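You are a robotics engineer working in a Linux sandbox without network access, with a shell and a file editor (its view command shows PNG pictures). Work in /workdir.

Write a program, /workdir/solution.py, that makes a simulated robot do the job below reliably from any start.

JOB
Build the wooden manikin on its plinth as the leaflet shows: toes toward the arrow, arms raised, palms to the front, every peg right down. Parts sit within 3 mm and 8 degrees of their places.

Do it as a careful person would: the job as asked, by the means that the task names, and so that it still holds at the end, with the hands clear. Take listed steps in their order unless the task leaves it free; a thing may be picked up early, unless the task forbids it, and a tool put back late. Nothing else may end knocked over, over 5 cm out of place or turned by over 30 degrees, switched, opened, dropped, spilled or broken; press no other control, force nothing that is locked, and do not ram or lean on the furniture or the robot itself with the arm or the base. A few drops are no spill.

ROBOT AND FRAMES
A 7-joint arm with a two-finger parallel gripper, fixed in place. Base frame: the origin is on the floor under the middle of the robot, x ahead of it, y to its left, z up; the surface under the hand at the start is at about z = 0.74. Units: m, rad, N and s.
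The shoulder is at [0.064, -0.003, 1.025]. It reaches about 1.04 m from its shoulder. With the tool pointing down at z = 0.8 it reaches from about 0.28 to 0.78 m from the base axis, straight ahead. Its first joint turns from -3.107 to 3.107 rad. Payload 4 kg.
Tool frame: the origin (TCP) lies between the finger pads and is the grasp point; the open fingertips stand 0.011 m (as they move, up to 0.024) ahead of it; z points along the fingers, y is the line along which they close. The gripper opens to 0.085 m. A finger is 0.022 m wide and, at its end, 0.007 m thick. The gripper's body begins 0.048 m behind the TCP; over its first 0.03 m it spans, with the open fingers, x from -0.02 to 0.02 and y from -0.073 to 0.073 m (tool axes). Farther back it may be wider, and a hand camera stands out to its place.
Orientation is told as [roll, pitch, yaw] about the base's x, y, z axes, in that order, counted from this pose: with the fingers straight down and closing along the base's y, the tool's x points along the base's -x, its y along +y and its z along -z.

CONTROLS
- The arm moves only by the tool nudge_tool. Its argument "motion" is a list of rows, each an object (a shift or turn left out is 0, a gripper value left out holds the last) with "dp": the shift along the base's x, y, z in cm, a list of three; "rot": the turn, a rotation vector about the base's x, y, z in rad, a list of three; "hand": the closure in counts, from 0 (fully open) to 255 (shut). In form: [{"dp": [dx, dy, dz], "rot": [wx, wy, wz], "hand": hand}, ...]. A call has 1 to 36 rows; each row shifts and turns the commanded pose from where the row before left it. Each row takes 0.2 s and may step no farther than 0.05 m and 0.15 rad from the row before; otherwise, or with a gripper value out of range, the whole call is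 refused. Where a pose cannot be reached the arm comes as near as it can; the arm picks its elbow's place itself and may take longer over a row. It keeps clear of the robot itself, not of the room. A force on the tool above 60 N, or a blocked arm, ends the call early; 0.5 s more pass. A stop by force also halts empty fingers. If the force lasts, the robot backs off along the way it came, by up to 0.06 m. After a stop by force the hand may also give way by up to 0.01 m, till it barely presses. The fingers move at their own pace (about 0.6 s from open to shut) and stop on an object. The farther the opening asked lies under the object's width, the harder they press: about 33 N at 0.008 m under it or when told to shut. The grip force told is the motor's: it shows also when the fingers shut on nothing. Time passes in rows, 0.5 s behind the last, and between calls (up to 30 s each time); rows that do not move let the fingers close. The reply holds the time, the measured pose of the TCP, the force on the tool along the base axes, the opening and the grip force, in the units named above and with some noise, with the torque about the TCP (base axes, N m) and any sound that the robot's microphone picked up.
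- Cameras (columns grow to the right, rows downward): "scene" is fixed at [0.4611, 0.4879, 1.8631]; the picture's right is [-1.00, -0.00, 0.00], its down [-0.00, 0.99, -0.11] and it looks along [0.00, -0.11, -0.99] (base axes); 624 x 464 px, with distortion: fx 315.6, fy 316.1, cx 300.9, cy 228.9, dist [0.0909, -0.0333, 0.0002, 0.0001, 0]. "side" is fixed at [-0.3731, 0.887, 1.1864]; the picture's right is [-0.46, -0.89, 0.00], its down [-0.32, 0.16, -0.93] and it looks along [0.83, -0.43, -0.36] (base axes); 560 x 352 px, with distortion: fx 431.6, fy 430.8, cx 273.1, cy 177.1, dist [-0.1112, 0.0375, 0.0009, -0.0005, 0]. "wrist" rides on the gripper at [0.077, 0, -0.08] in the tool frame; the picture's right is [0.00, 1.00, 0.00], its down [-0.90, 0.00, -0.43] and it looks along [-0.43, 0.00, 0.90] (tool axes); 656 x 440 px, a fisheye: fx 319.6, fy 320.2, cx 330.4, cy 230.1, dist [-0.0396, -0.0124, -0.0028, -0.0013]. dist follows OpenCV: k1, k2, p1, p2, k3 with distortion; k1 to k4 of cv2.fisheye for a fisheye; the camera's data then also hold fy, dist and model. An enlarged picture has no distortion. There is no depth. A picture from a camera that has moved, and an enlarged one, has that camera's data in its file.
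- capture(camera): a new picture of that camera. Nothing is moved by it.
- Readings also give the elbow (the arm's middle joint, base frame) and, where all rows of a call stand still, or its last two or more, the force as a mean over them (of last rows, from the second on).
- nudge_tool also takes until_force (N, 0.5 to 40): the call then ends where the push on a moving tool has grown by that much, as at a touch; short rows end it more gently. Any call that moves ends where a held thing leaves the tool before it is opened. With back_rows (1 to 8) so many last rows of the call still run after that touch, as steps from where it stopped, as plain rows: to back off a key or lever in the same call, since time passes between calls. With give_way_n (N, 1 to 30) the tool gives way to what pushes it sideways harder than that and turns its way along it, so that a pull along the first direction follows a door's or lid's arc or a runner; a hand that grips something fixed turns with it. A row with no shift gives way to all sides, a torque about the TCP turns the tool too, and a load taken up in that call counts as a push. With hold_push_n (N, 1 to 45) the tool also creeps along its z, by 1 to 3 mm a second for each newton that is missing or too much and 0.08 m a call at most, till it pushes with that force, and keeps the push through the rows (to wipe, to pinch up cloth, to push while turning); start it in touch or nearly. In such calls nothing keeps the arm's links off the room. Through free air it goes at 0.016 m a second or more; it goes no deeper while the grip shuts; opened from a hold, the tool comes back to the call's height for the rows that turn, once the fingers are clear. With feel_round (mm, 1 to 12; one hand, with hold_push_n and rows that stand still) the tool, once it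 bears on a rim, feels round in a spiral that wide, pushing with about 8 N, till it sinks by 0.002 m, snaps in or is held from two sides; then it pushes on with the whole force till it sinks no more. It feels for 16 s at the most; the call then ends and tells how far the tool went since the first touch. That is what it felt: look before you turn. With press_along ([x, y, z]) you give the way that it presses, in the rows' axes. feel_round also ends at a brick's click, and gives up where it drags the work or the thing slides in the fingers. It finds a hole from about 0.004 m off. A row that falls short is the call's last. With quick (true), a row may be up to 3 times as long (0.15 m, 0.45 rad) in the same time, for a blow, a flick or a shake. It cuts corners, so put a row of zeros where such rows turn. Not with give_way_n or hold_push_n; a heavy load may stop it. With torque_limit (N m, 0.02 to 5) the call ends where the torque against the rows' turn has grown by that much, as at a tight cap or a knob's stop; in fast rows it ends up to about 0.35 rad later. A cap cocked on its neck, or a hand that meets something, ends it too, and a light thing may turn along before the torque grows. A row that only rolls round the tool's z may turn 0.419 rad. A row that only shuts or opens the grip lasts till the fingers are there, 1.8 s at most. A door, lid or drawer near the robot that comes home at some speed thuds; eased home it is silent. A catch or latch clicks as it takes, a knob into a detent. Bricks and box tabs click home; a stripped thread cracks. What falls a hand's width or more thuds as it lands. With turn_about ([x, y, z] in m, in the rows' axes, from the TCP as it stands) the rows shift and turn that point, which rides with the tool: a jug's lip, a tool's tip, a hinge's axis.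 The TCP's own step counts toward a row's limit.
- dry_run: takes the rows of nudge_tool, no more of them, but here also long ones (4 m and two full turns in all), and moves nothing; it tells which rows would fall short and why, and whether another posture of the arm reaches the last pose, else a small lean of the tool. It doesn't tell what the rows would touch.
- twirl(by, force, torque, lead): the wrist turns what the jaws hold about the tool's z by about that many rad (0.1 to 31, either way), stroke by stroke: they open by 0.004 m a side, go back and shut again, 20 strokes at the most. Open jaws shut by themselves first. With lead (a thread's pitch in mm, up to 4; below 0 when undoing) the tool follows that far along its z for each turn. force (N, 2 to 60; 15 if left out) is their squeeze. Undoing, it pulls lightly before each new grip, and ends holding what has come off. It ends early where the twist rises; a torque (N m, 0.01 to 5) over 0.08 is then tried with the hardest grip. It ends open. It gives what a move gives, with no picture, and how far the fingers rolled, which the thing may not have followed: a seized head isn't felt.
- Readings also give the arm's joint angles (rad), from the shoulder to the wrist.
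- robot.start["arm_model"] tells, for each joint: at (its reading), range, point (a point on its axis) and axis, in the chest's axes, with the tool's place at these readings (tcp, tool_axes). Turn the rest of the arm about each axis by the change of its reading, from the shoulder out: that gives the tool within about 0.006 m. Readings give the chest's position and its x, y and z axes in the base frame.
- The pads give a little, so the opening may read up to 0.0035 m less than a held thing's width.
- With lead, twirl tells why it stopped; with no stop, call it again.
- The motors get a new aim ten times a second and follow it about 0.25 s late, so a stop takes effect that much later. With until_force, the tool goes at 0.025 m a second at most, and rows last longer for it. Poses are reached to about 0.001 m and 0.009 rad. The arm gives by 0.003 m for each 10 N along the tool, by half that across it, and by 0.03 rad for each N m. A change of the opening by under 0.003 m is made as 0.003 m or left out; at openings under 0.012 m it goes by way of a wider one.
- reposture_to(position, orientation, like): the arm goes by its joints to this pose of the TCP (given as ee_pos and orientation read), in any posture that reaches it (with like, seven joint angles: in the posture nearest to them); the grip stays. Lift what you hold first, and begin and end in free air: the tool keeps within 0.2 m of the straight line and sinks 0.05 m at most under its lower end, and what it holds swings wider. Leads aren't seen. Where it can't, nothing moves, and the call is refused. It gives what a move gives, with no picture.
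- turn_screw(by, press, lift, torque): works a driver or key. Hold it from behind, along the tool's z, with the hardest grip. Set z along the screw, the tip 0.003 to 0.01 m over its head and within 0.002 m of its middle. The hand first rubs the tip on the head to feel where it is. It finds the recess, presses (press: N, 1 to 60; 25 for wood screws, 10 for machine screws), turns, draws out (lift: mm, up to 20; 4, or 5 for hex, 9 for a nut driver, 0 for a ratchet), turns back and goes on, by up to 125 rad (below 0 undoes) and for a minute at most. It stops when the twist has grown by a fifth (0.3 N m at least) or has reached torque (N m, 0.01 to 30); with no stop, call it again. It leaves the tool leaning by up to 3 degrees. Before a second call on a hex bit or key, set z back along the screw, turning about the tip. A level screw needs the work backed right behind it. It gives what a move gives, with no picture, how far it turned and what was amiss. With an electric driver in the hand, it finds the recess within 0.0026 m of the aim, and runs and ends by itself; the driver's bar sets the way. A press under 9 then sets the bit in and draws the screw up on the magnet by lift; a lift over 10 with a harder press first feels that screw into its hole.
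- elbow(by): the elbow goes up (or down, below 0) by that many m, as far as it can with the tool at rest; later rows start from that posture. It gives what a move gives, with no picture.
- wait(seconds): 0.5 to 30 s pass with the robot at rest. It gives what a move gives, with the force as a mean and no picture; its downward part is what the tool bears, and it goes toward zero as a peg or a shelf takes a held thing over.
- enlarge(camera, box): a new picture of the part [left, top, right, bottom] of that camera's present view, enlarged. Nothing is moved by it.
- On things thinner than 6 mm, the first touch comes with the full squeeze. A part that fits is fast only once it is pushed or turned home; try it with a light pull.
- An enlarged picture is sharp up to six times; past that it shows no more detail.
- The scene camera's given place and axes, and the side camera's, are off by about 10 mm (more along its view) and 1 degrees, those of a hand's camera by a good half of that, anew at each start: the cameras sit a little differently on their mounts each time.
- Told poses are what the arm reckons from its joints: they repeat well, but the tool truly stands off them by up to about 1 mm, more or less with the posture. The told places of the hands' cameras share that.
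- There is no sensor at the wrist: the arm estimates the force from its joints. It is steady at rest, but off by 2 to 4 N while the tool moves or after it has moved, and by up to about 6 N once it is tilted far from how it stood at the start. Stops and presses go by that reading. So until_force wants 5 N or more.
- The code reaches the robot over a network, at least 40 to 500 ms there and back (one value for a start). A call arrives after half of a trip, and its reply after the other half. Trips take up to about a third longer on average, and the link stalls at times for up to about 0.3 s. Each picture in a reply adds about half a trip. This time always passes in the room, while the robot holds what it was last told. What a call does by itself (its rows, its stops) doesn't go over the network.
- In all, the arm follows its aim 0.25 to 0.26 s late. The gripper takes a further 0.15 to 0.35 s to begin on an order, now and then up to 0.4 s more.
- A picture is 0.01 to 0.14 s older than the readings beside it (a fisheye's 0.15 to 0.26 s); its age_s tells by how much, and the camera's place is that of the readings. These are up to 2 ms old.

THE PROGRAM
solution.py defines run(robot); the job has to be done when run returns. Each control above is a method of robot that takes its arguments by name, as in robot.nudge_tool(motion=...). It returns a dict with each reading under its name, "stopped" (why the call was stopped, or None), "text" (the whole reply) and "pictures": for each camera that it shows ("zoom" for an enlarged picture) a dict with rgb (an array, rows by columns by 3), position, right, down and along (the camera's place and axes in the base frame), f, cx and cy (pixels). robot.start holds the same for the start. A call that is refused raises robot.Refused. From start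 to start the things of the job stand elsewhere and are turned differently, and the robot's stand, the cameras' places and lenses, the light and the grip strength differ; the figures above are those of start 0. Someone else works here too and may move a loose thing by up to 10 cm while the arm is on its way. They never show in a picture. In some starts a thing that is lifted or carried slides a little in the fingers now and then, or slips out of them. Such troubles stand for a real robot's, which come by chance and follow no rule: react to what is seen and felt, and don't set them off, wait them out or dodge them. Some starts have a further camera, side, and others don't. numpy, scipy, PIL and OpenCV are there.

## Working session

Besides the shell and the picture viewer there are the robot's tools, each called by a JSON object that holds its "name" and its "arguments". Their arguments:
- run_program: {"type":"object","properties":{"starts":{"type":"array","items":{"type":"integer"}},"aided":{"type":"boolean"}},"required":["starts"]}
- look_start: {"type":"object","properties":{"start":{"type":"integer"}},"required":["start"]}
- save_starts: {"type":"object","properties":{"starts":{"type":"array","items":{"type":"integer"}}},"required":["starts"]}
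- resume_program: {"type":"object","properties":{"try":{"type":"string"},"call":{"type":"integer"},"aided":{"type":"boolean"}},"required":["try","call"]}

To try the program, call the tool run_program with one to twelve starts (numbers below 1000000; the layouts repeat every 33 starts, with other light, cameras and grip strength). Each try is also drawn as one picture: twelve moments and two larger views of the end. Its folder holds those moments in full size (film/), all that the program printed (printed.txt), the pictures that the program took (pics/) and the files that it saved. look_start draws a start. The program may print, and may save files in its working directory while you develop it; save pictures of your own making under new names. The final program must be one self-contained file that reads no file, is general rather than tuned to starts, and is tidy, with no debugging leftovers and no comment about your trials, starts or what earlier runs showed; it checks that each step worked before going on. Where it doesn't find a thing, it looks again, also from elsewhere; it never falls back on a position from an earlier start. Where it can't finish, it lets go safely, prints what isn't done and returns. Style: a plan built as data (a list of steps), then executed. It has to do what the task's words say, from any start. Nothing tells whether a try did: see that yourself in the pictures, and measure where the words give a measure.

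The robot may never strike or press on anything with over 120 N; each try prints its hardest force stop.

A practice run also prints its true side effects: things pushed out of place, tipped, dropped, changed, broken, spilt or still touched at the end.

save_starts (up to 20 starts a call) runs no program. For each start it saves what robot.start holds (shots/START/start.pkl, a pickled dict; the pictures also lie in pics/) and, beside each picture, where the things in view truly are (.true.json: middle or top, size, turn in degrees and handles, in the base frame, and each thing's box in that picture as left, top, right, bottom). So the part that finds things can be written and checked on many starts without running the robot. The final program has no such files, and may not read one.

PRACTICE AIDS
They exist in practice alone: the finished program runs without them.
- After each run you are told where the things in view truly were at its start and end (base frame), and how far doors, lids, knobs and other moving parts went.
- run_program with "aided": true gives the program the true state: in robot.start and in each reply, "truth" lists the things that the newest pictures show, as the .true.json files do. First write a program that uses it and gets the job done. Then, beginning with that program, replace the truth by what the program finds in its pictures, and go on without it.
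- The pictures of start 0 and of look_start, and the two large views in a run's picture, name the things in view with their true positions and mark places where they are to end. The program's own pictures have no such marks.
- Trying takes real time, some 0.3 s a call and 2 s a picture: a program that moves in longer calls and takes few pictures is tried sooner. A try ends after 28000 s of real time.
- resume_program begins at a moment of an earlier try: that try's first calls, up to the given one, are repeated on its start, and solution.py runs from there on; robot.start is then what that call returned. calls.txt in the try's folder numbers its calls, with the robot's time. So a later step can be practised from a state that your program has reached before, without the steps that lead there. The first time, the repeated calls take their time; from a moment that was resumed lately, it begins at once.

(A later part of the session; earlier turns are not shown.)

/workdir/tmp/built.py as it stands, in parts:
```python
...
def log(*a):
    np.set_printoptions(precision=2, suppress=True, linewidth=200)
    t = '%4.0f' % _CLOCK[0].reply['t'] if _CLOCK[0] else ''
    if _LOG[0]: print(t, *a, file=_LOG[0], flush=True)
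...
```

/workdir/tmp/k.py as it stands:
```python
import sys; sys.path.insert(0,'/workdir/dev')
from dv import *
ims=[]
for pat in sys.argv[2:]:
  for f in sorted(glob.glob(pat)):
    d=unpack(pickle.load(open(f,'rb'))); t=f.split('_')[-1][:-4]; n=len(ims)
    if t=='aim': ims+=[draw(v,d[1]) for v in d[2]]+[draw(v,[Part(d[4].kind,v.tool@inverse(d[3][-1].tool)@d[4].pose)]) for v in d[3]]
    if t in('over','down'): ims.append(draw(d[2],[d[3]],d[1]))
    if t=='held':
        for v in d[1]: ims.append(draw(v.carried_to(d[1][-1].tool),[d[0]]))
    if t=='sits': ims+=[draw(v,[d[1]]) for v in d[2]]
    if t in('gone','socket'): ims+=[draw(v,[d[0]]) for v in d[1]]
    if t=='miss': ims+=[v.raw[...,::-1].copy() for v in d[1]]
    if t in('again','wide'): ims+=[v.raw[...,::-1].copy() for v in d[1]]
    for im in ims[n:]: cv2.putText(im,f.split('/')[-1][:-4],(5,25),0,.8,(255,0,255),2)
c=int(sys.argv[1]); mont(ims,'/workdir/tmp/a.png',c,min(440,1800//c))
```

```bash
cd /workdir; for s in 18 21 22 24 30 31 32; do cp runs/018_start$s/k*_room.pkl rooms/$s.pkl; done; ls runs | grep 018; for s in 12 14 17 18 21 22 24 30 31 32; do grep -h 'explored\|END' runs/018_start$s/log.txt | cut -c1-60 | tr '\n' ' '; echo; done; n=$(grep -n explored runs/018_start21/log.txt | cut -d: -f1); tail -n +$n runs/018_start21/log.txt | cut -c1-125 | head -150
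```

```text
018_start12
018_start14
018_start17
018_start18
018_start21
018_start22
018_start23
018_start24
018_start30
018_start31
018_start32
018_start6
 506 explored; missing [] surveys 1 [ 0.04 -2.75  2.84 -1.91 2548 END [] cpu 322 
 467 explored; missing [] surveys 1 [-3.67 -0.08 -3.8  -0.72 2495 END [] cpu 358 
 523 explored; missing [] surveys 1 [ 6.52  4.65 -6.77 -2.11 2711 END [] cpu 324 
 432 explored; missing [] surveys 1 [-2.41 -1.95  0.56 -4.83 1995 END [] cpu 272 
 454 explored; missing [] surveys 1 [ 2.72  1.26 -0.4  -0.17 1426 END ['right foot', 'left foot', 'right shin', 'left shi 
 421 explored; missing [] surveys 1 [ 5.75  6.14  3.43  1.87 2720 END ['left upper arm', 'right forearm', 'left forearm', 
 426 explored; missing [] surveys 1 [-9.53  3.51 -0.23  4.15 2707 END ['left hand'] cpu 303 
 447 explored; missing [] surveys 1 [-1.86 -0.53  3.62  0.2  2710 END ['left foot', 'right shin', 'left shin', 'right thi 
 434 explored; missing [] surveys 1 [-2.63 -3.9  -0.39 -2.07 2719 END ['chest', 'head', 'right upper arm', 'left upper ar 
 425 explored; missing [] surveys 1 [12.01 -2.92  2.3  -5.25 2141 END [] cpu 287 
 454 explored; missing [] surveys 1 [ 2.72  1.26 -0.4  -0.17 -2.23  0.53  0.03 -1.05 -0.28 -0.47  0.91]
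 454 == right foot cost 1.02 final w 15.8 tilts 16 0 tcp [-0.    0.   33.65]
 488    at pick [0.06 0.17 0.38] [-0.39  0.61 -0.18] 0.88
 497    open 6.6 [-0.09  0.06 -0.07]
 498    closed 15.9 for 15.8 [-0.8 -0.6 -0.9] 30.6
 504 TROUBLE the foot slipped out of the fingers
 519    plinth [-0.35 -0.22 -0.01] 0.83
 519 == right foot cost 7.80 rest 89 w 8.9 tilts 5 5 tcp [-20.49 -33.44   3.61]
 542    at pick [0.05 0.11 0.4 ] [ 0.33  0.33 -0.03] 0.90
 552    open 6.0 [-0.45  0.18 -0.57]
 553    closed 10.0 for 8.9 [-1.8 -0.2 -0.1] 30.6
 557       seek [-0.  0.  0.] [0. 0. 0.] 0.27
 557       seek [ 1.3  -0.83  0.22] [-0.29  1.17  3.97] 0.86
 557       seek [ 1.41 -0.93 -0.1 ] [0.06 1.01 4.12] 0.87
 564       seek [-0.  0.  0.] [0. 0. 0.] 0.86
 564       seek [ 0.04 -0.13 -0.2 ] [ 0.56 -0.48  0.13] 0.90
 564       seek [ 0.05 -0.14 -0.24] [ 0.58 -0.5   0.14] 0.90
 576       stopped: touch [-1.1 -0.9  0.1]
 604    spot [164.98 495.66] foot [164.98 495.35 750.26] 0.85
 604         lead inf tilt 91
 604 == right foot cost 7.74 rest 89 w 11.4 tilts 5 5 tcp [-20.5 -24.4   4.8]
 616    at pick [ 0.08 -0.09  0.58] [-0.17  0.68  0.25] 0.92
 622    open 5.3 [0.32 0.07 0.48]
 623    closed 12.7 for 11.4 [-0.8  0.5 -1.1] 30.6
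 627       seek [-0.  0. -0.] [0. 0. 0.] 0.71
 627       seek [-0.09 -0.09 -0.06] [0.07 0.59 1.12] 0.77
 627       seek [-0.42 -0.09  0.49] [-0.08  0.15  1.17] 0.77
 633       seek [0. 0. 0.] [0. 0. 0.] 0.77
 633       seek [ 0.02 -0.05 -0.06] [-0.18  0.1  -0.06] 0.77
 633       seek [ 0.02 -0.05 -0.06] [-0.18  0.1  -0.06] 0.77
 662    spot [164.96 495.52] foot [165.17 496.12 750.04] 0.81
 662         lead inf tilt 91
 662 == right foot cost 7.73 rest 89 w 11.4 tilts 5 5 tcp [-20.5 -24.4   4.8]
 685    at pick [ 0.03 -0.33  0.65] [-0.07  0.11  0.43] 0.91
 694    open 7.8 [ 1.3   0.61 -0.29]
 695    closed 12.7 for 11.4 [-1.1 -1.1  0.2] 31.0
 699       seek [ 0. -0.  0.] [0. 0. 0.] 0.42
 699       seek [-0.21 -0.07 -0.13] [-0.64 -0.83  1.27] 0.74
 699       seek [-0.42 -0.13 -1.14] [-0.73  1.27  1.18] 0.82
 703       seek [ 0. -0.  0.] [0. 0. 0.] 0.82
 703       seek [ 0.03 -0.03 -0.04] [-0.13  0.03 -0.05] 0.82
 703       seek [ 0.19 -0.04 -0.34] [-0.12  0.31 -0.07] 0.83
 711       stopped: touch [-1.4 -0.8  0.8]
 734    spot [164.89 495.1 ] foot [165.16 495.45 750.02] 0.79
 734         lead inf tilt 90
 734 == right foot cost 4.13 final w 15.8 tilts 60 30 tcp [-17.65   0.    35.78]
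 759    at pick [ 0.25 -0.3   0.27] [ 0.68 -0.03 -0.26] 0.92
 765    open 6.6 [ 0.1  -0.24  0.57]
 766    closed 15.1 for 15.8 [-2.7 -1.6 -0.6] 30.6
 788       seek [-0.  0. -0.] [0. 0. 0.] 0.78
 788       seek [-0.11 -0.51  0.32] [-0.84  0.65 -0.96] 0.90
 788       seek [-0.11 -0.51  0.32] [-0.84  0.65 -0.96] 0.90
 788    socket plinth [ 0.49 -0.33 -0.08] [-0.07  0.19  0.03] 0.90
 797    lined up 0 [0.04 0.1  0.87] [-0.35  0.06 -0.14]
 797       seek [ 0. -0. -0.] [0. 0. 0.] 0.96
 797       seek [-0.1   0.01  0.18] [-0.17 -0.15 -0.16] 0.98
 797       seek [-0.2   0.03  0.29] [-0.1  -0.12 -0.09] 0.98
 797    slid? 0.2 mm, 0.96 -> 0.98
 802    lined up 0 [0.04 0.1  0.97] [-0.35  0.06 -0.14]
 806       stopped: touch [-2.9  2.2 -0.7]
 806    down to 9.8 [-1.1  1.3 -0.1]
 807       seek [-0. -0. -0.] [0. 0. 0.] 0.89
 807       seek [-0.32 -0.01  0.06] [ 0.06  1.44 -0.47] 0.81
 807       seek [-1.53  0.38  1.42] [1.23 1.18 1.24] 0.85
 807    slid? 0.5 mm, 0.89 -> 0.85
 807    miss [ 0.03  0.44 10.21]
 814 TROUBLE the foot slipped out of the fingers
 827    plinth [-0.02  0.26 -0.01] 0.95
 845    socket plinth [ 0.18 -0.36  0.05] [-0.    0.04  0.  ] 0.96
 845    SITS right foot [-0.1   0.01  8.5 ] [-0.12  1.5  -0.24] 0.06
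 877    socket plinth [0.   0.31 0.23] [-0.    0.18  0.04] 0.84
 877    SITS right foot [0.02 0.03 8.49] [-0.51  1.1  -0.19] 0.05
 896    socket plinth [-0.12  0.24 -0.05] [-0.03  0.03 -0.05] 0.83
 896    SITS right foot [ 0.07 -0.06  8.67] [-0.68  1.   -0.49] 0.04
 919    plinth [-0.27  0.05 -0.17] 0.81
 919 TROUBLE the right foot is not in its place
 931    plinth [ 0.01 -0.01  0.12] 0.84
 953    spot [509.3  391.97]
 978    long tray 0.94 [722.57 251.58 749.4 ] [ 1.35  0.08 -0.  ]
 978    short tray 0.94 [324.03 605.44 749.4 ] [-0.5  -0.33  0.  ]
 978    small tray 0.86 [539.06 119.68 749.4 ] [ 2.4  -2.43  0.  ]
 978   heap (286, 0.0)
1024    spot [438.9  318.81] foot [424.22 319.67 750.15] 0.86
1024         lead inf tilt 90
1024   heap (234, 0.1)
1058    spot [449.56 316.22] foot [446.8  308.08 750.1 ] 0.88
1058         lead inf tilt 90
1058 == right foot cost 8.32 rest 89 w 51.1 tilts 5 5 tcp [ 16.89 -14.65   3.5 ]
1100    at pick [-0.08  0.16  0.12] [-1.83 -0.48  0.2 ] 0.88
1110    open 6.4 [-0.51 -0.03  0.48]
1113    closed 50.8 for 51.1 [-1.   1.4 -0.8] 30.3
1116       seek [ 0.  0. -0.] [0. 0. 0.] 0.82
1116       seek [ 0.06 -0.41 -0.19] [ 0.3  -1.78  0.36] 1.01
1116       seek [ 0.06 -0.41 -0.19] [ 0.3  -1.78  0.36] 1.01
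1126       seek [ 0. -0.  0.] [0. 0. 0.] 1.03
1126       seek [-0.16  0.    0.29] [-0.22 -0.2  -0.02] 1.05
1126       seek [-0.2   0.01  0.35] [-0.22 -0.19 -0.03] 1.05
1137       stopped: touch [-2.5  0.6 -0.1]
1164    spot [165.38 495.79] foot [165.4  494.62 750.26] 0.89
1164         lead inf tilt 90
1164 == right foot cost 3.63 final w 15.8 tilts 60 30 tcp [17.65  0.   35.78]
1209    at pick [-1.42 -0.37  0.1 ] [ 0.03 -0.06  2.5 ] 0.95
1219    open 6.1 [ 0.42  0.17 -0.32]
1220    closed 15.1 for 15.8 [-0.3 -0.6 -1.1] 30.7
1240       seek [0. 0. 0.] [0. 0. 0.] 0.64
1240       seek [ 0.34 -0.14  0.23] [ 0.45 -0.53  0.09] 0.94
1240       seek [ 0.31 -0.14  0.26] [ 0.45 -0.5   0.1 ] 0.94
1240    socket plinth [0.38 0.08 0.07] [-0.12 -0.12  0.04] 0.96
1256    lined up 2 [ 0.17 -0.34  0.43] [-0.2  -0.3   0.03]
1256       seek [ 0.  0. -0.] [0. 0. 0.] 0.79
1256       seek [-0.6   0.2   0.19] [0.54 1.24 1.03] 0.93
1256       seek [-2.05 -0.22  1.74] [-1.11  1.29 -1.03] 1.01
1256    slid? 0.6 mm, 0.79 -> 1.01
1261    lined up 0 [ 0.17 -0.34  0.43] [-0.2  -0.3   0.03]
1264       stopped: touch [-1.8 -3.3  0.1]
1264    down to 8.9 [ 0.6 -1.5  0.7]
1265       seek [ 0. -0. -0.] [0. 0. 0.] 0.78
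1265       seek [-0.59  0.18  0.3 ] [0.58 1.09 1.06] 0.91
1265       seek [-2.1  -0.18  1.82] [-0.92  1.43 -0.8 ] 1.03
1265    slid? 0.7 mm, 0.78 -> 1.03
1265    miss [ 0.22 -0.29 10.05]
1277       seek [ 0. -0. -0.] [0. 0. 0.] 0.95
1277       seek [ 0.05 -0.02  0.05] [ 0.01 -0.18 -0.02] 0.95
1277       seek [-0.05 -0.03  0.1 ] [-0.03  0.   -0.04] 0.96
1277    socket plinth [ 0.04 -0.03  0.03] [-0.    0.03  0.02] 0.96
1286    lined up 0 [-0.25  0.22  0.35] [ 0.   -0.21  0.04]
1286       seek [-0. -0. -0.] [0. 0. 0.] 0.79
1286       seek [-0.61  0.18  0.18] [0.54 1.32 1.02] 0.92
1286       seek [-2.03 -0.19  1.61] [-1.    1.61 -0.86] 1.00
1286    slid? 0.7 mm, 0.79 -> 1.00
1290    lined up 0 [-0.26  0.21  0.25] [ 0.   -0.21  0.04]
1293       stopped: touch [-2.6 -2.  -1. ]
1293    down to 8.9 [-1.1  0.4 -1.2]
1294       seek [ 0. -0. -0.] [0. 0. 0.] 0.78
1294       seek [-0.6   0.21  0.15] [0.53 1.31 1.04] 0.91
1294       seek [-2.22 -0.21  1.77] [-1.13  1.65 -1.04] 1.04
1294    slid? 0.7 mm, 0.78 -> 1.04
1294    miss [0.36 0.11 9.88]
1301    lined up 1 [-0.17  0.23  0.1 ] [0.15 0.49 0.04]
1305       stopped: touch [-2.3 -1.6  0.3]
1305    down to 10.0 [ 0.2 -0.8  0.9]
1306       seek [ 0.  0. -0.] [0. 0. 0.] 0.78
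1306       seek [-0.62  0.21  0.1 ] [0.61 1.56 1.16] 0.93
1306       seek [-2.09 -0.17  1.65] [-0.92  1.64 -0.79] 1.04
1306    slid? 0.7 mm, 0.78 -> 1.04
1306    miss [-0.15  0.89 10.7 ]
1313    lined up 1 [ 0.02 -0.1   0.79] [0.15 0.47 0.04]
1317       stopped: touch [-1.4 -2.   1.6]
1317    down to 9.3 [0.1 1.1 0.9]
1318       seek [-0. -0. -0.] [0. 0. 0.] 0.79
```

```bash
cd /workdir; cat > tmp/lg.sh <<'E'
#!/bin/bash
# lg.sh RUN START FROM TO
awk -v a=$3 -v b=$4 '$1>=a && $1<=b' /workdir/runs/$1_start$2/log.txt | grep -v 'stopped: touch\| tray \|lead \| open \|leaflet' | awk '/ seek /{n++; if(n%3==0 && ENVIRON["SEEK"]) print; next}{print}' | sed 's/  */ /g; s/\[ /[/g' | cut -c1-120
E
chmod +x tmp/lg.sh; tmp/lg.sh 018 21 1317 1500; ls runs/018_start21 | grep 'aim\|over\|down' | tr '\n' ' '
```

```text
1317 down to 9.3 [0.1 1.1 0.9]
1318 slid? 0.7 mm, 0.79 -> 1.03
1318 miss [0.54 -0.39 10.05]
1327 lined up 2 [0.21 -0.12 -0.02] [-0.53 0.06 -0.04]
1331 down to 9.6 [0.1 1.1 1.5]
1332 slid? 0.7 mm, 0.80 -> 1.04
1332 miss [-0.8 -0.22 10.71]
1339 lined up 1 [-0.07 -0.1 0.43] [-0.51 0.28 -0.04]
1342 down to 10.0 [-0.2 -0.7 1.8]
1344 slid? 0.7 mm, 0.80 -> 1.03
1344 miss [0.81 0.55 10.46]
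1355 lined up 2 [0.04 0.29 -0.02] [0.07 0.32 -0.02]
1359 down to 11.5 [-0.6 -0.5 -0.3]
1360 slid? 0.7 mm, 0.79 -> 1.00
1360 miss [-0.6 1.78 11.62]
1370 lined up 2 [-0.22 0.01 -0.01] [0.32 -0.28 -0.04]
1373 down to 9.6 [-0.4 1.7 0.9]
1375 slid? 0.8 mm, 0.74 -> 1.05
1375 miss [0.51 -1.11 10.3 ]
1377 TROUBLE the right foot does not find its socket
1420 spot [344.87 300.18] foot [344.06 299.69 755.27] 0.90
1426 END ['right foot', 'left foot', 'right shin', 'left shin', 'right thigh', 'left thigh', 'hips', 'chest', 'head', 'r
k006_aim.pkl k007_over.pkl k008_over.pkl k009_down.pkl k015_aim.pkl k016_over.pkl k017_over.pkl k018_down.pkl k019_aim.pkl k020_over.pkl k021_over.pkl k022_down.pkl k023_over.pkl k024_down.pkl k025_over.pkl k026_down.pkl k027_over.pkl k028_down.pkl k029_over.pkl k030_down.pkl k031_over.pkl k032_down.pkl k033_over.pkl k034_down.pkl 
```

```bash
cd /workdir; python3 tmp/k.py 4 'runs/018_start21/k00[679]*.pkl' 'runs/018_start21/k01[568]*.pkl'
```

```text
(no output)
```

View /workdir/tmp/a.png

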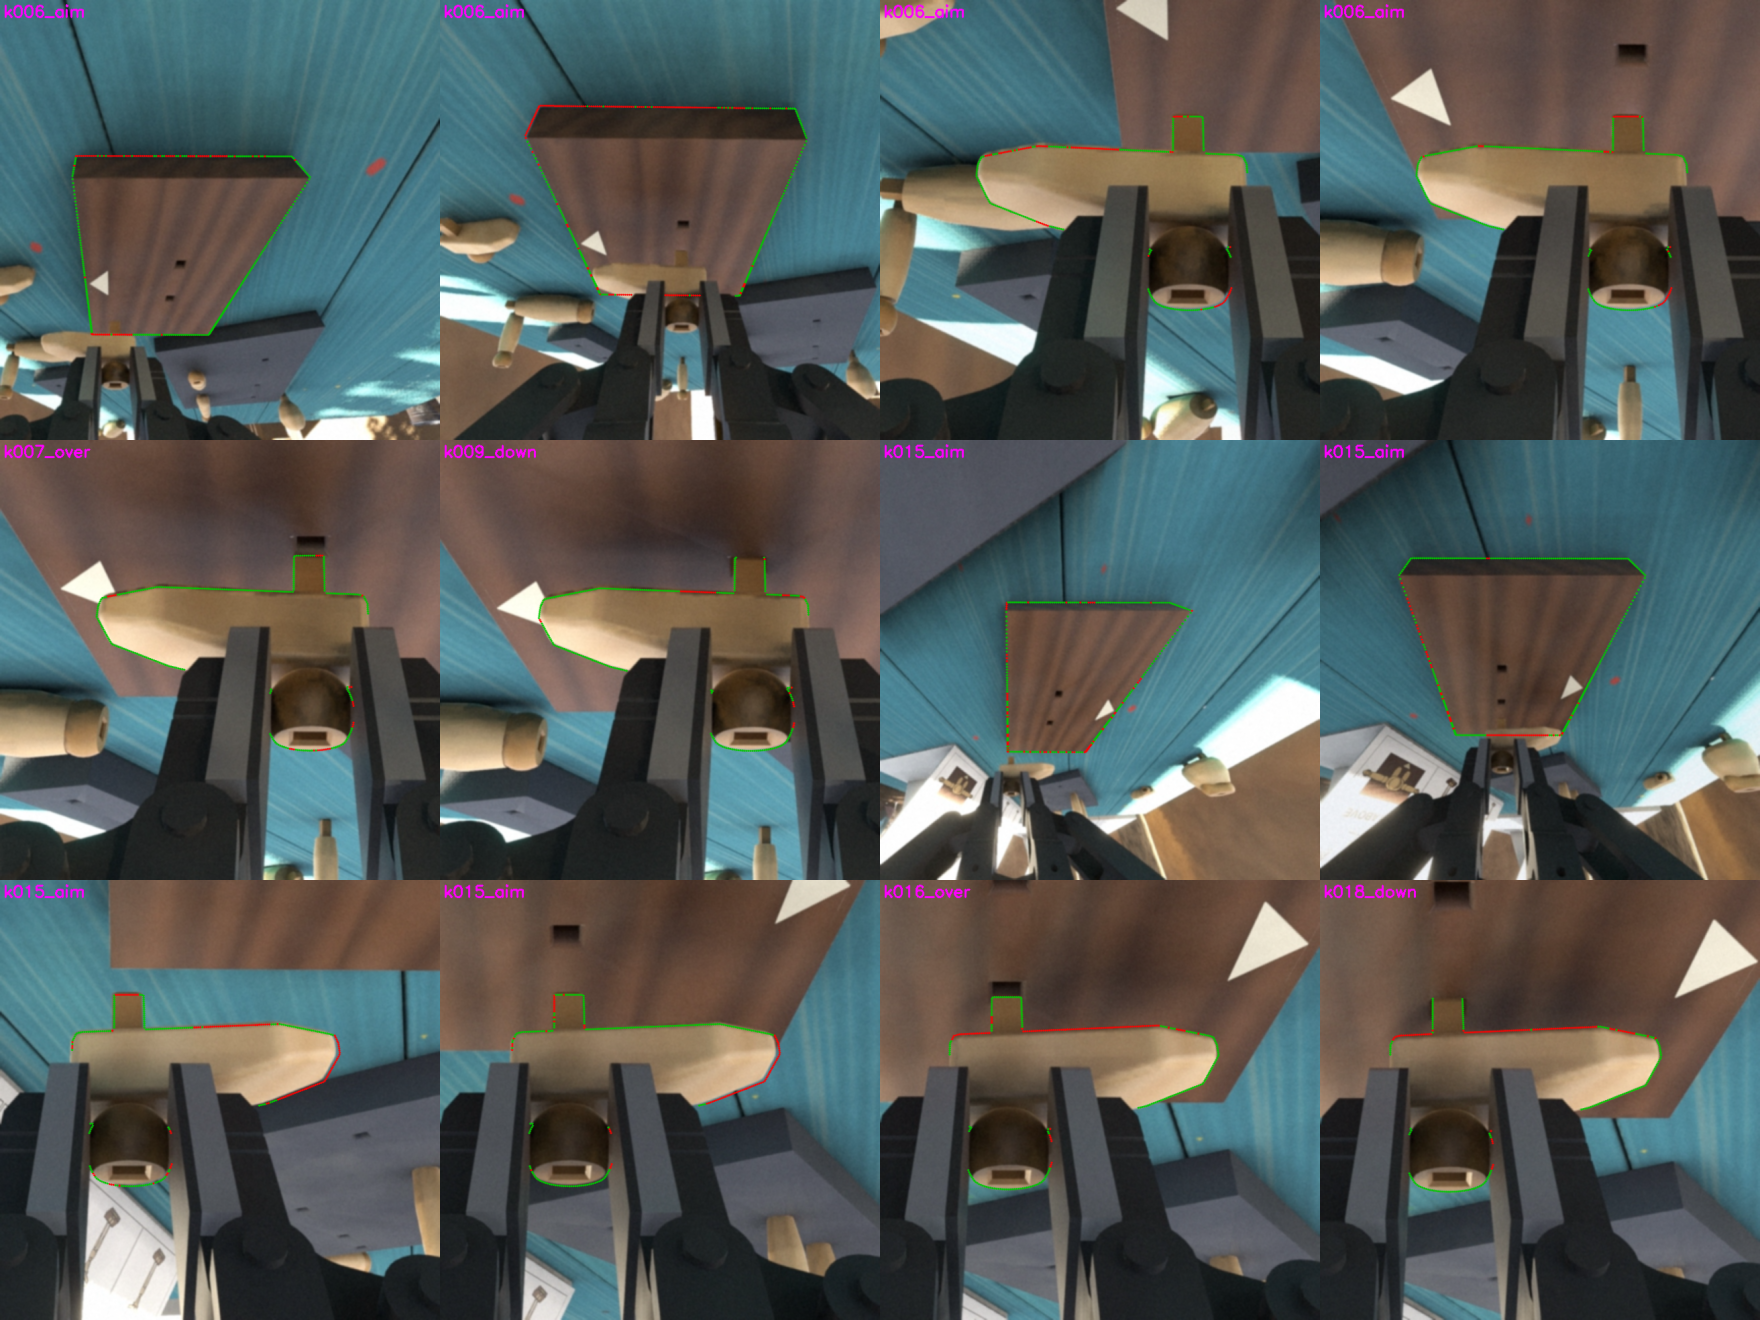

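```bash
cd /workdir; tmp/lg.sh 018 30 447 1500 | grep -v 'lined up\|at pick' | head -90
```

```text
 447 spot [854.44 175.81] hand [857.44 175.36 745.79] 0.87
 447 explored; missing [] surveys 1 [-1.86 -0.53 3.62 0.2 3.06 10.88 1.85 0.19 -0.66 1.15 0.91]
 447 == left foot cost 0.63 final w 15.8 tilts 1 15 tcp [-0. 3.22 33.23]
 481 closed 15.6 for 15.8 [-0.1 1.6 -2.6] 25.7
 503 TROUBLE the foot slipped out of the fingers
 515 plinth [-0.14 0.12 -0.14] 0.83
 533 socket plinth [0.16 -0.02 0.18] [-0.19 -0.05 0.05] 0.85
 533 SITS left foot [0.36 -0.2 -0.81] [-0.03 0.2 -0.32] 0.09
 550 socket plinth [-0.09 -0.29 0.08] [0.18 0.01 0.03] 0.83
 550 SITS left foot [0.27 -0.2 -1.23] [0.27 0.78 -0.24] 0.06
 570 socket plinth [-0.06 0.15 0.07] [-0.08 0.01 -0.02] 0.81
 570 SITS left foot [-0.16 0.17 9.08] [0.36 2.35 -0.37] 0.06
 587 plinth [0.07 0.01 -0.14] 0.91
 587 TROUBLE the left foot is not in its place
 599 plinth [0.09 0.12 -0.05] 0.91
 599 == right foot cost 12.31 rest 89 w 8.9 tilts 4 5 tcp [-20.49 -33.44 3.61]
 623 closed 10.1 for 8.9 [-0.2 1.5 -1.9] 25.9
 678 spot [450.4 299.99] foot [449.58 300.42 749.06] 0.84
 678 == right foot cost 8.69 rest 90 w 8.9 tilts 11 75 tcp [-18.11 -38.48 2.96]
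 708 closed 10.5 for 8.9 [-0.2 1.7 -0.2] 25.8
 766 spot [450.33 300.05] foot [450.32 299.11 765.13] 0.89
 766 == right foot cost 3.65 rest 56 w 19.6 tilts 15 19 tcp [0. -38.92 7.69]
 792 closed 20.7 for 19.6 [-1.4 0.9 -0.5] 25.4
 838 spot [450.39 299.69] foot [450.55 299.22 764.92] 0.91
 838 == right foot cost 0.82 final w 15.8 tilts 37 15 tcp [-0. -3.22 33.23]
 859 closed 16.4 for 15.8 [-0.9 3. -1.4] 26.2
 878 socket plinth [-0.19 -0.17 -0.09] [-0.17 -0. -0.03] 0.96
 900 slid? 0.1 mm, 0.90 -> 0.91
 907 down to 9.3 [-0.3 1.5 -0.2]
 908 slid? 0.1 mm, 0.92 -> 0.93
 908 miss [0.41 0.18 9.92]
 922 socket plinth [0.07 -0.04 0.02] [-0.06 -0.09 0.02] 0.98
 942 slid? 0.1 mm, 0.92 -> 0.92
 949 down to 0.7 [-2.7 2.5 2.8]
 950 slid? 0.1 mm, 0.91 -> 0.94
 950 miss [0.01 -0.04 0.82]
 977 socket plinth [0.26 -0.09 0.07] [0.24 0.19 0.01] 0.75
 977 SITS right foot [-0.31 0.47 0.36] [-0.32 0.61 0.26] 0.89
 998 spot [450.39 299.69]
1026 heap (64, 2.2)
1081 spot [386.63 474.13] foot [386. 469.28 752.25] 0.13
1081 heap (76, 2.2)
1132 spot [560.81 415.88]
1132 heap (84, 2.1)
1154 spot [621.73 412.94]
1154 heap (104, 2.1)
1180 spot [622.1 276.52] foot [649.28 264.02 753.58] 0.13
1180 heap (68, 2.2)
1228 spot [652.78 252.43] foot [658.22 252.27 750.97] 0.06
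1228 heap (59, 2.2)
1274 spot [600.52 306.77] foot [631.08 277.53 758.5 ] 0.18
1274 heap (39, 2.3)
1306 spot [590.74 262.75] foot [651. 265.14 753.21] 0.10
1306 heap (39, 2.3)
1341 spot [657.26 285.45] foot [648.47 265.27 754.34] 0.11
1341 heap (36, 2.3)
1371 spot [630.03 483.92]
1371 heap (28, 2.4)
1391 spot [591.2 415.48]
1445 heap (11, 1.0)
1485 spot [677.86 -403.87]
1485 heap (5, 2.2)
```

```bash
cd /workdir; n=$(grep '== .* upper' runs/018_start31/log.txt | head -1 | awk '{print $1}'); SEEK=1 tmp/lg.sh 018 31 $n 2800 | head -70; echo; n=$(grep '== .* upper' runs/018_start22/log.txt | head -1 | awk '{print $1}'); SEEK=1 tmp/lg.sh 018 22 $n 2800 | head -75
```

```text
1581 socket chest [0.01 0.06 -0.11] [-0.53 0.26 -0.17] 0.75
1581 SITS head [-0.15 -0.15 -0.07] [-0.01 -0.17 0.05] 0.88
1581 == right upper arm cost 0.89 final w 16.2 tilts 15 15 tcp [19.28 4.37 29.88]
1602 at pick [0.13 -0.15 -0.02] [-0.06 -0.06 0.11] 0.90
1609 closed 15.6 for 16.2 [-2.7 -3.7 0.8] 40.3
1636 seek [-0.67 -0.24 7.68] [-4.29 1.84 -2.22] 0.20
1636 seek [-0.55 -0.08 -2.53] [0.32 -15.29 -0.55] 0.20
1636 TROUBLE the right upper arm is not seen well in the fingers
1652 seek [-0.77 -0.13 7.7 ] [-3.56 0.54 -1.91] 0.18
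1665 seek [-0.85 0.01 -0.76] [-1.23 4.92 0.18] 0.16
1700 spot [238.12 488.55] upper arm [244.38 506.4 748.62] 0.87
1719 plinth [0.57 0.14 -0.36] 0.88
1734 socket chest [0.05 -0.12 0.4 ] [0.49 -0.5 -0.11] 0.78
1734 SITS head [-0.16 -0.09 0.06] [0.01 -0.13 0.35] 0.82
1734 == right upper arm cost 1.18 final w 16.2 tilts 20 21 tcp [14.04 5.29 32.11]
1752 at pick [0.24 -0.65 0.13] [-0.29 -0.43 -0.05] 0.96
1761 closed 15.6 for 16.2 [-1. -1.6 -3.2] 41.1
1787 seek [-3.59 0.01 -0.67] [0.75 -0.2 -0.59] 1.00
1787 socket chest [0.22 0.02 -0.06] [-0.01 -0.01 0.04] 0.92
1806 lined up 2 [0.15 -0.22 -0.06] [-0.13 0.09 0.11]
1806 seek [-0.09 -0.23 0.26] [-0.31 0.12 0.34] 0.84
1806 slid? 0.4 mm, 0.84 -> 0.84
1809 lined up 0 [0.15 -0.22 -0.06] [-0.13 0.09 0.11]
1812 down to 7.9 [-1.8 -0.9 -2.2]
1814 seek [-0.06 -0.12 0.45] [-0.1 -1.07 0.21] 0.84
1814 slid? 0.5 mm, 0.76 -> 0.84
1814 miss [0.63 -0.23 7.79]
1826 seek [0.07 -0.02 -0.04] [0.47 -0.36 0.16] 0.88
1826 socket chest [0.38 0.27 -0. ] [-0.04 0.03 -0.46] 0.12
1826 TROUBLE the place of the right upper arm is not seen where it was
1835 seek [-0.04 0.03 -0.08] [0.34 0.19 0.05] 0.86
1850 seek [-0.16 0.21 0.01] [0.5 0.56 -0.27] 0.95
1882 spot [240.07 495.38] upper arm [240.67 495.51 748.71] 0.91
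1900 plinth [0.09 0.05 -0.09] 0.84
1913 socket chest [0.3 0.26 0.02] [-0.05 -0. 0.35] 0.14
1913 SITS head [0.15 0.22 3.02] [-0.26 0.73 0.36] 0.25
1931 socket chest [0.33 0.17 -0.06] [0.13 -0.18 0.7 ] 0.16
1931 SITS head [0.06 0.36 3.52] [0.07 0.53 0.09] 0.19
1947 socket chest [0.22 0.1 0.02] [0.08 -0.05 0.37] 0.16
1947 SITS head [0.23 0.16 5.44] [0.99 -0.38 0.26] 0.18
1962 plinth [-0.06 0. 0.01] 0.89
1962 TROUBLE the head is not in its place
1975 plinth [0.02 0.02 0.02] 0.90
1990 socket hips [-0.11 0.03 0.49] [-0.05 0.1 -0.02] 0.85
1990 SITS chest [0.33 0.09 9.28] [1.37 -0.54 -0.31] 0.21
2006 socket hips [-0.02 -0.03 0.18] [-0.14 0.26 0.02] 0.78
2006 SITS chest [0.09 -0.18 3.86] [-0.97 -0.34 0.22] 0.18
2033 socket hips [0.11 -0.08 -0.02] [0.13 0.17 0.01] 0.78
2033 SITS chest [0.27 0.26 9.09] [1.3 -0.73 -0.56] 0.17
2052 plinth [-0.01 0.03 -0.05] 0.83
2052 TROUBLE the chest is not in its place
2065 plinth [-0.21 -0.12 0.18] 0.78
2078 socket thigh [0.23 0.64 0.05] [-0.13 0.2 -0.05] 0.78
2078 socket thigh [0.46 0.72 0.18] [-0.01 0.09 -0.21] 0.88
2078 SITS hips [-0.03 0.04 -0.19] [-0.39 -0.31 0.37] 0.77
2113 spot [536.29 466.48]
2143 heap (41, 2.3)
2172 spot [502.9 432.86]
2172 heap (49, 2.2)
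2196 spot [322.86 691.91]
2196 heap (31, 2.4)
2220 spot [295.06 718.11]
2220 heap (47, 2.3)
2250 spot [385.94 970.57]
2250 heap (21, 2.6)
2270 spot [345.87 668.41]
2270 heap (17, 2.7)
2292 spot [395.43 933.08]
2292 heap (12, 2.9)
2320 spot [314.54 732.9 ]

1517 socket chest [-0.08 -0.15 -0.27] [-0.1 -0.08 1.95] 0.85
1517 SITS head [-0.03 -0.1 -0.02] [0.12 0.05 0.56] 0.91
1517 == right upper arm cost 0.42 final w 16.2 tilts 2 0 tcp [19. 0. 30.44]
1535 at pick [0.1 -0.74 0.06] [-0.79 0.14 0.13] 0.97
1543 closed 16.4 for 16.2 [-2. 2.3 2.4] 30.4
1555 TROUBLE the upper arm slipped out of the fingers
1570 plinth [-0.04 -0.01 -0.09] 0.90
1580 socket chest [0.24 -0.47 0.47] [-0.12 0.2 0.36] 0.81
1580 SITS head [0. -0.19 0.27] [-0.1 0.03 1.26] 0.81
1580 == right upper arm cost 0.49 final w 16.2 tilts 4 0 tcp [19. 0. 30.44]
1591 at pick [-0.56 -0.28 0.23] [-1.09 0.87 -0.33] 0.97
1600 closed 16.4 for 16.2 [-1.1 1.7 0.4] 30.9
1609 TROUBLE the upper arm slipped out of the fingers
1627 plinth [-0.01 -0.08 -0.03] 0.89
1638 socket chest [0.13 0.1 0. ] [0.01 0.13 0.09] 0.80
1638 SITS head [-0.08 -0.16 0.12] [-0.2 0.07 0.37] 0.84
1662 spot [401.02 569.32]
1689 heap (87, 0.1)
1719 spot [664.2 350.42] upper arm [679.6 345.55 754.97] 0.94
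1719 heap (25, 2.5)
1746 spot [405.76 355.03]
1746 heap (3, 5.3)
1768 spot [476.88 338.53]
1768 heap (2, 5.8)
1794 spot [335.82 392.74]
1794 heap (2, 7.4)
1836 spot [507.69 386.2 ]
1892 heap (23, 0.5)
1928 spot [81.13 655.11]
1928 heap (20, 0.6)
1952 spot [-63.67 640.45]
1952 heap (42, 2.3)
1982 spot [403.6 356.05]
1982 heap (2, 6.5)
2006 spot [422.88 332.81]
2006 heap (2, 6.6)
2033 spot [339.56 389.74]
2091 heap (22, 2.5)
2130 spot [404.61 355.83]
2130 heap (2, 6.4)
2160 spot [475.56 340.03]
2222 heap (21, 0.6)
2257 spot [-63.06 640.07]
2257 heap (19, 0.6)
2278 spot [81.02 655.57]
2278 heap (44, 2.3)
2313 spot [404.12 355.9 ]
2313 heap (2, 8.0)
2338 spot [422.8 332.69]
2338 TROUBLE a upper arm is not to be found
2355 plinth [-0.33 0.01 0.16] 0.89
2369 socket chest [-0.12 0.65 -0.45] [0.02 -0.03 -0.07] 0.87
2369 SITS head [-0.06 0.15 0.12] [0.29 -0.06 0.23] 0.88
2369 == right upper arm cost 12.70 rest 92 w 71.5 tilts 11 44 tcp [26.42 14.78 12.36]
2386 at pick [0.05 -0.39 0.41] [0.19 0.71 0.75] 0.94
2395 closed 70.8 for 71.5 [-2.4 1.3 0.8] 31.1
2399 seek [0.46 -0.03 -0.04] [0.93 -0.46 -0.42] 0.92
2407 seek [0.1 0.07 -0.14] [0.21 0.81 0.22] 0.92
2439 spot [554.69 15.31] upper arm [554.49 15.95 749.92] 0.90
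2439 == right upper arm cost 7.77 rest 70 w 71.5 tilts 6 21 tcp [23.54 11.9 21.9 ]
2461 at pick [0.03 -0.24 -0.05] [-0.68 0.55 -0.16] 0.94
2469 closed 70.8 for 71.5 [-1. 2.2 2.9] 30.8
2472 seek [0.06 0.56 -0.75] [-1.2 -1.12 -0.44] 0.93
2481 seek [0.18 -0.02 -0.24] [-0.13 -0.86 -0.07] 0.93
2510 spot [555.78 14.89] upper arm [555.27 16.22 746.87] 0.89
2510 == right upper arm cost 3.36 final w 16.1 tilts 19 67 tcp [16.1 18.55 23.37]
2527 at pick [0.13 -0.06 0.32] [-0. 1.47 -0.03] 0.94
2537 closed 16.0 for 16.1 [-2.2 1.7 2.4] 30.6
2556 seek [0.88 0.52 -0.64] [1.65 2.4 -0.6 ] 0.94
2556 socket chest [0.15 -0.45 -0.01] [-0.04 0.07 0.3 ] 0.78
2569 lined up 2 [-0.04 0.23 0.39] [-0.66 -0.41 -0.09]
2569 seek [0.11 0.03 -0.31] [0.16 0.53 -0.13] 0.93
2569 slid? 0.1 mm, 0.91 -> 0.93
2572 lined up 0 [-0.03 0.25 0.4 ] [-0.66 -0.42 -0.09]
2576 down to -0.8 [-1. 0.3 3.4]
```

```bash
cd /workdir; head -3 runs/018_start22/calls.txt | cut -c1-200; for a in "22 1540 1557" "22 1598 1611" "21 497 505" "21 803 815" "30 480 504" "31 1808 1827"; do set -- $a; echo "-- $1"; awk -v a=$2 -v b=$3 '{for(i=1;i<=NF;i++) if($i ~ /^[0-9]+\.[0-9]+$/){t=$i;break}} t>=a && t<=b' runs/018_start$1/calls.txt | cut -c1-220; done; grep -h 'stopped:' runs/018_start*/log.txt | grep -v touch | cut -c1-140
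```

```text
1 1.2 s nudge_tool
2 8.1 s nudge_tool
3 9.2 s wait
-- 22
715 1541.6 s nudge_tool
716 1543.1 s nudge_tool
717 1545.6 s nudge_tool
718 1554.7 s nudge_tool
719 1556.5 s nudge_tool
-- 22
741 1598.7 s nudge_tool
742 1600.1 s nudge_tool
743 1602.5 s nudge_tool
744 1609.4 s nudge_tool
-- 21
234 498.1 s nudge_tool
235 500.6 s nudge_tool
236 504.1 s nudge_tool
-- 21
366 805.7 s nudge_tool
367 807.1 s wait
368 807.4 s enlarge
369 811.7 s nudge_tool
370 814.3 s nudge_tool
-- 30
238 481.0 s nudge_tool
239 483.3 s nudge_tool
240 492.5 s nudge_tool
241 493.9 s nudge_tool
242 497.3 s reposture_to
243 498.9 s wait
244 499.4 s enlarge
245 500.4 s enlarge
246 503.1 s nudge_tool
-- 31
820 1808.9 s wait
821 1809.2 s enlarge
822 1812.4 s nudge_tool
823 1813.7 s wait
824 1814.0 s enlarge
825 1818.4 s nudge_tool
826 1820.8 s nudge_tool
827 1822.0 s wait
828 1822.4 s enlarge
829 1823.0 s enlarge
830 1824.8 s nudge_tool
831 1826.2 s wait
832 1826.6 s enlarge
```

```bash
cd /workdir; ls runs/018_start31 | grep -n 'aim\|over\|down\|held\|socket' | tail -12 | tr '\n' ' '; ls runs/018_start31/pics | wc -l; ls runs/018_start31/pics | head -4; ls runs/018_start6 runs/018_start23 | head -20
```

```text
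52:k049_held.pkl 53:k050_held.pkl 55:k052_aim.pkl 56:k053_held.pkl 57:k054_over.pkl 58:k055_over.pkl 59:k056_down.pkl 60:k057_aim.pkl 61:k058_socket.pkl 62:k059_socket.pkl 64:k061_socket.pkl 66:k063_socket.pkl 684
000_scene.json
000_scene.png
000_side.json
000_side.png
runs/018_start23:
k001_wide.pkl
k002_plinth.pkl
log.txt
pics
printed.txt
solution.py

runs/018_start6:
k001_wide.pkl
k002_plinth.pkl
log.txt
pics
printed.txt
solution.py
```

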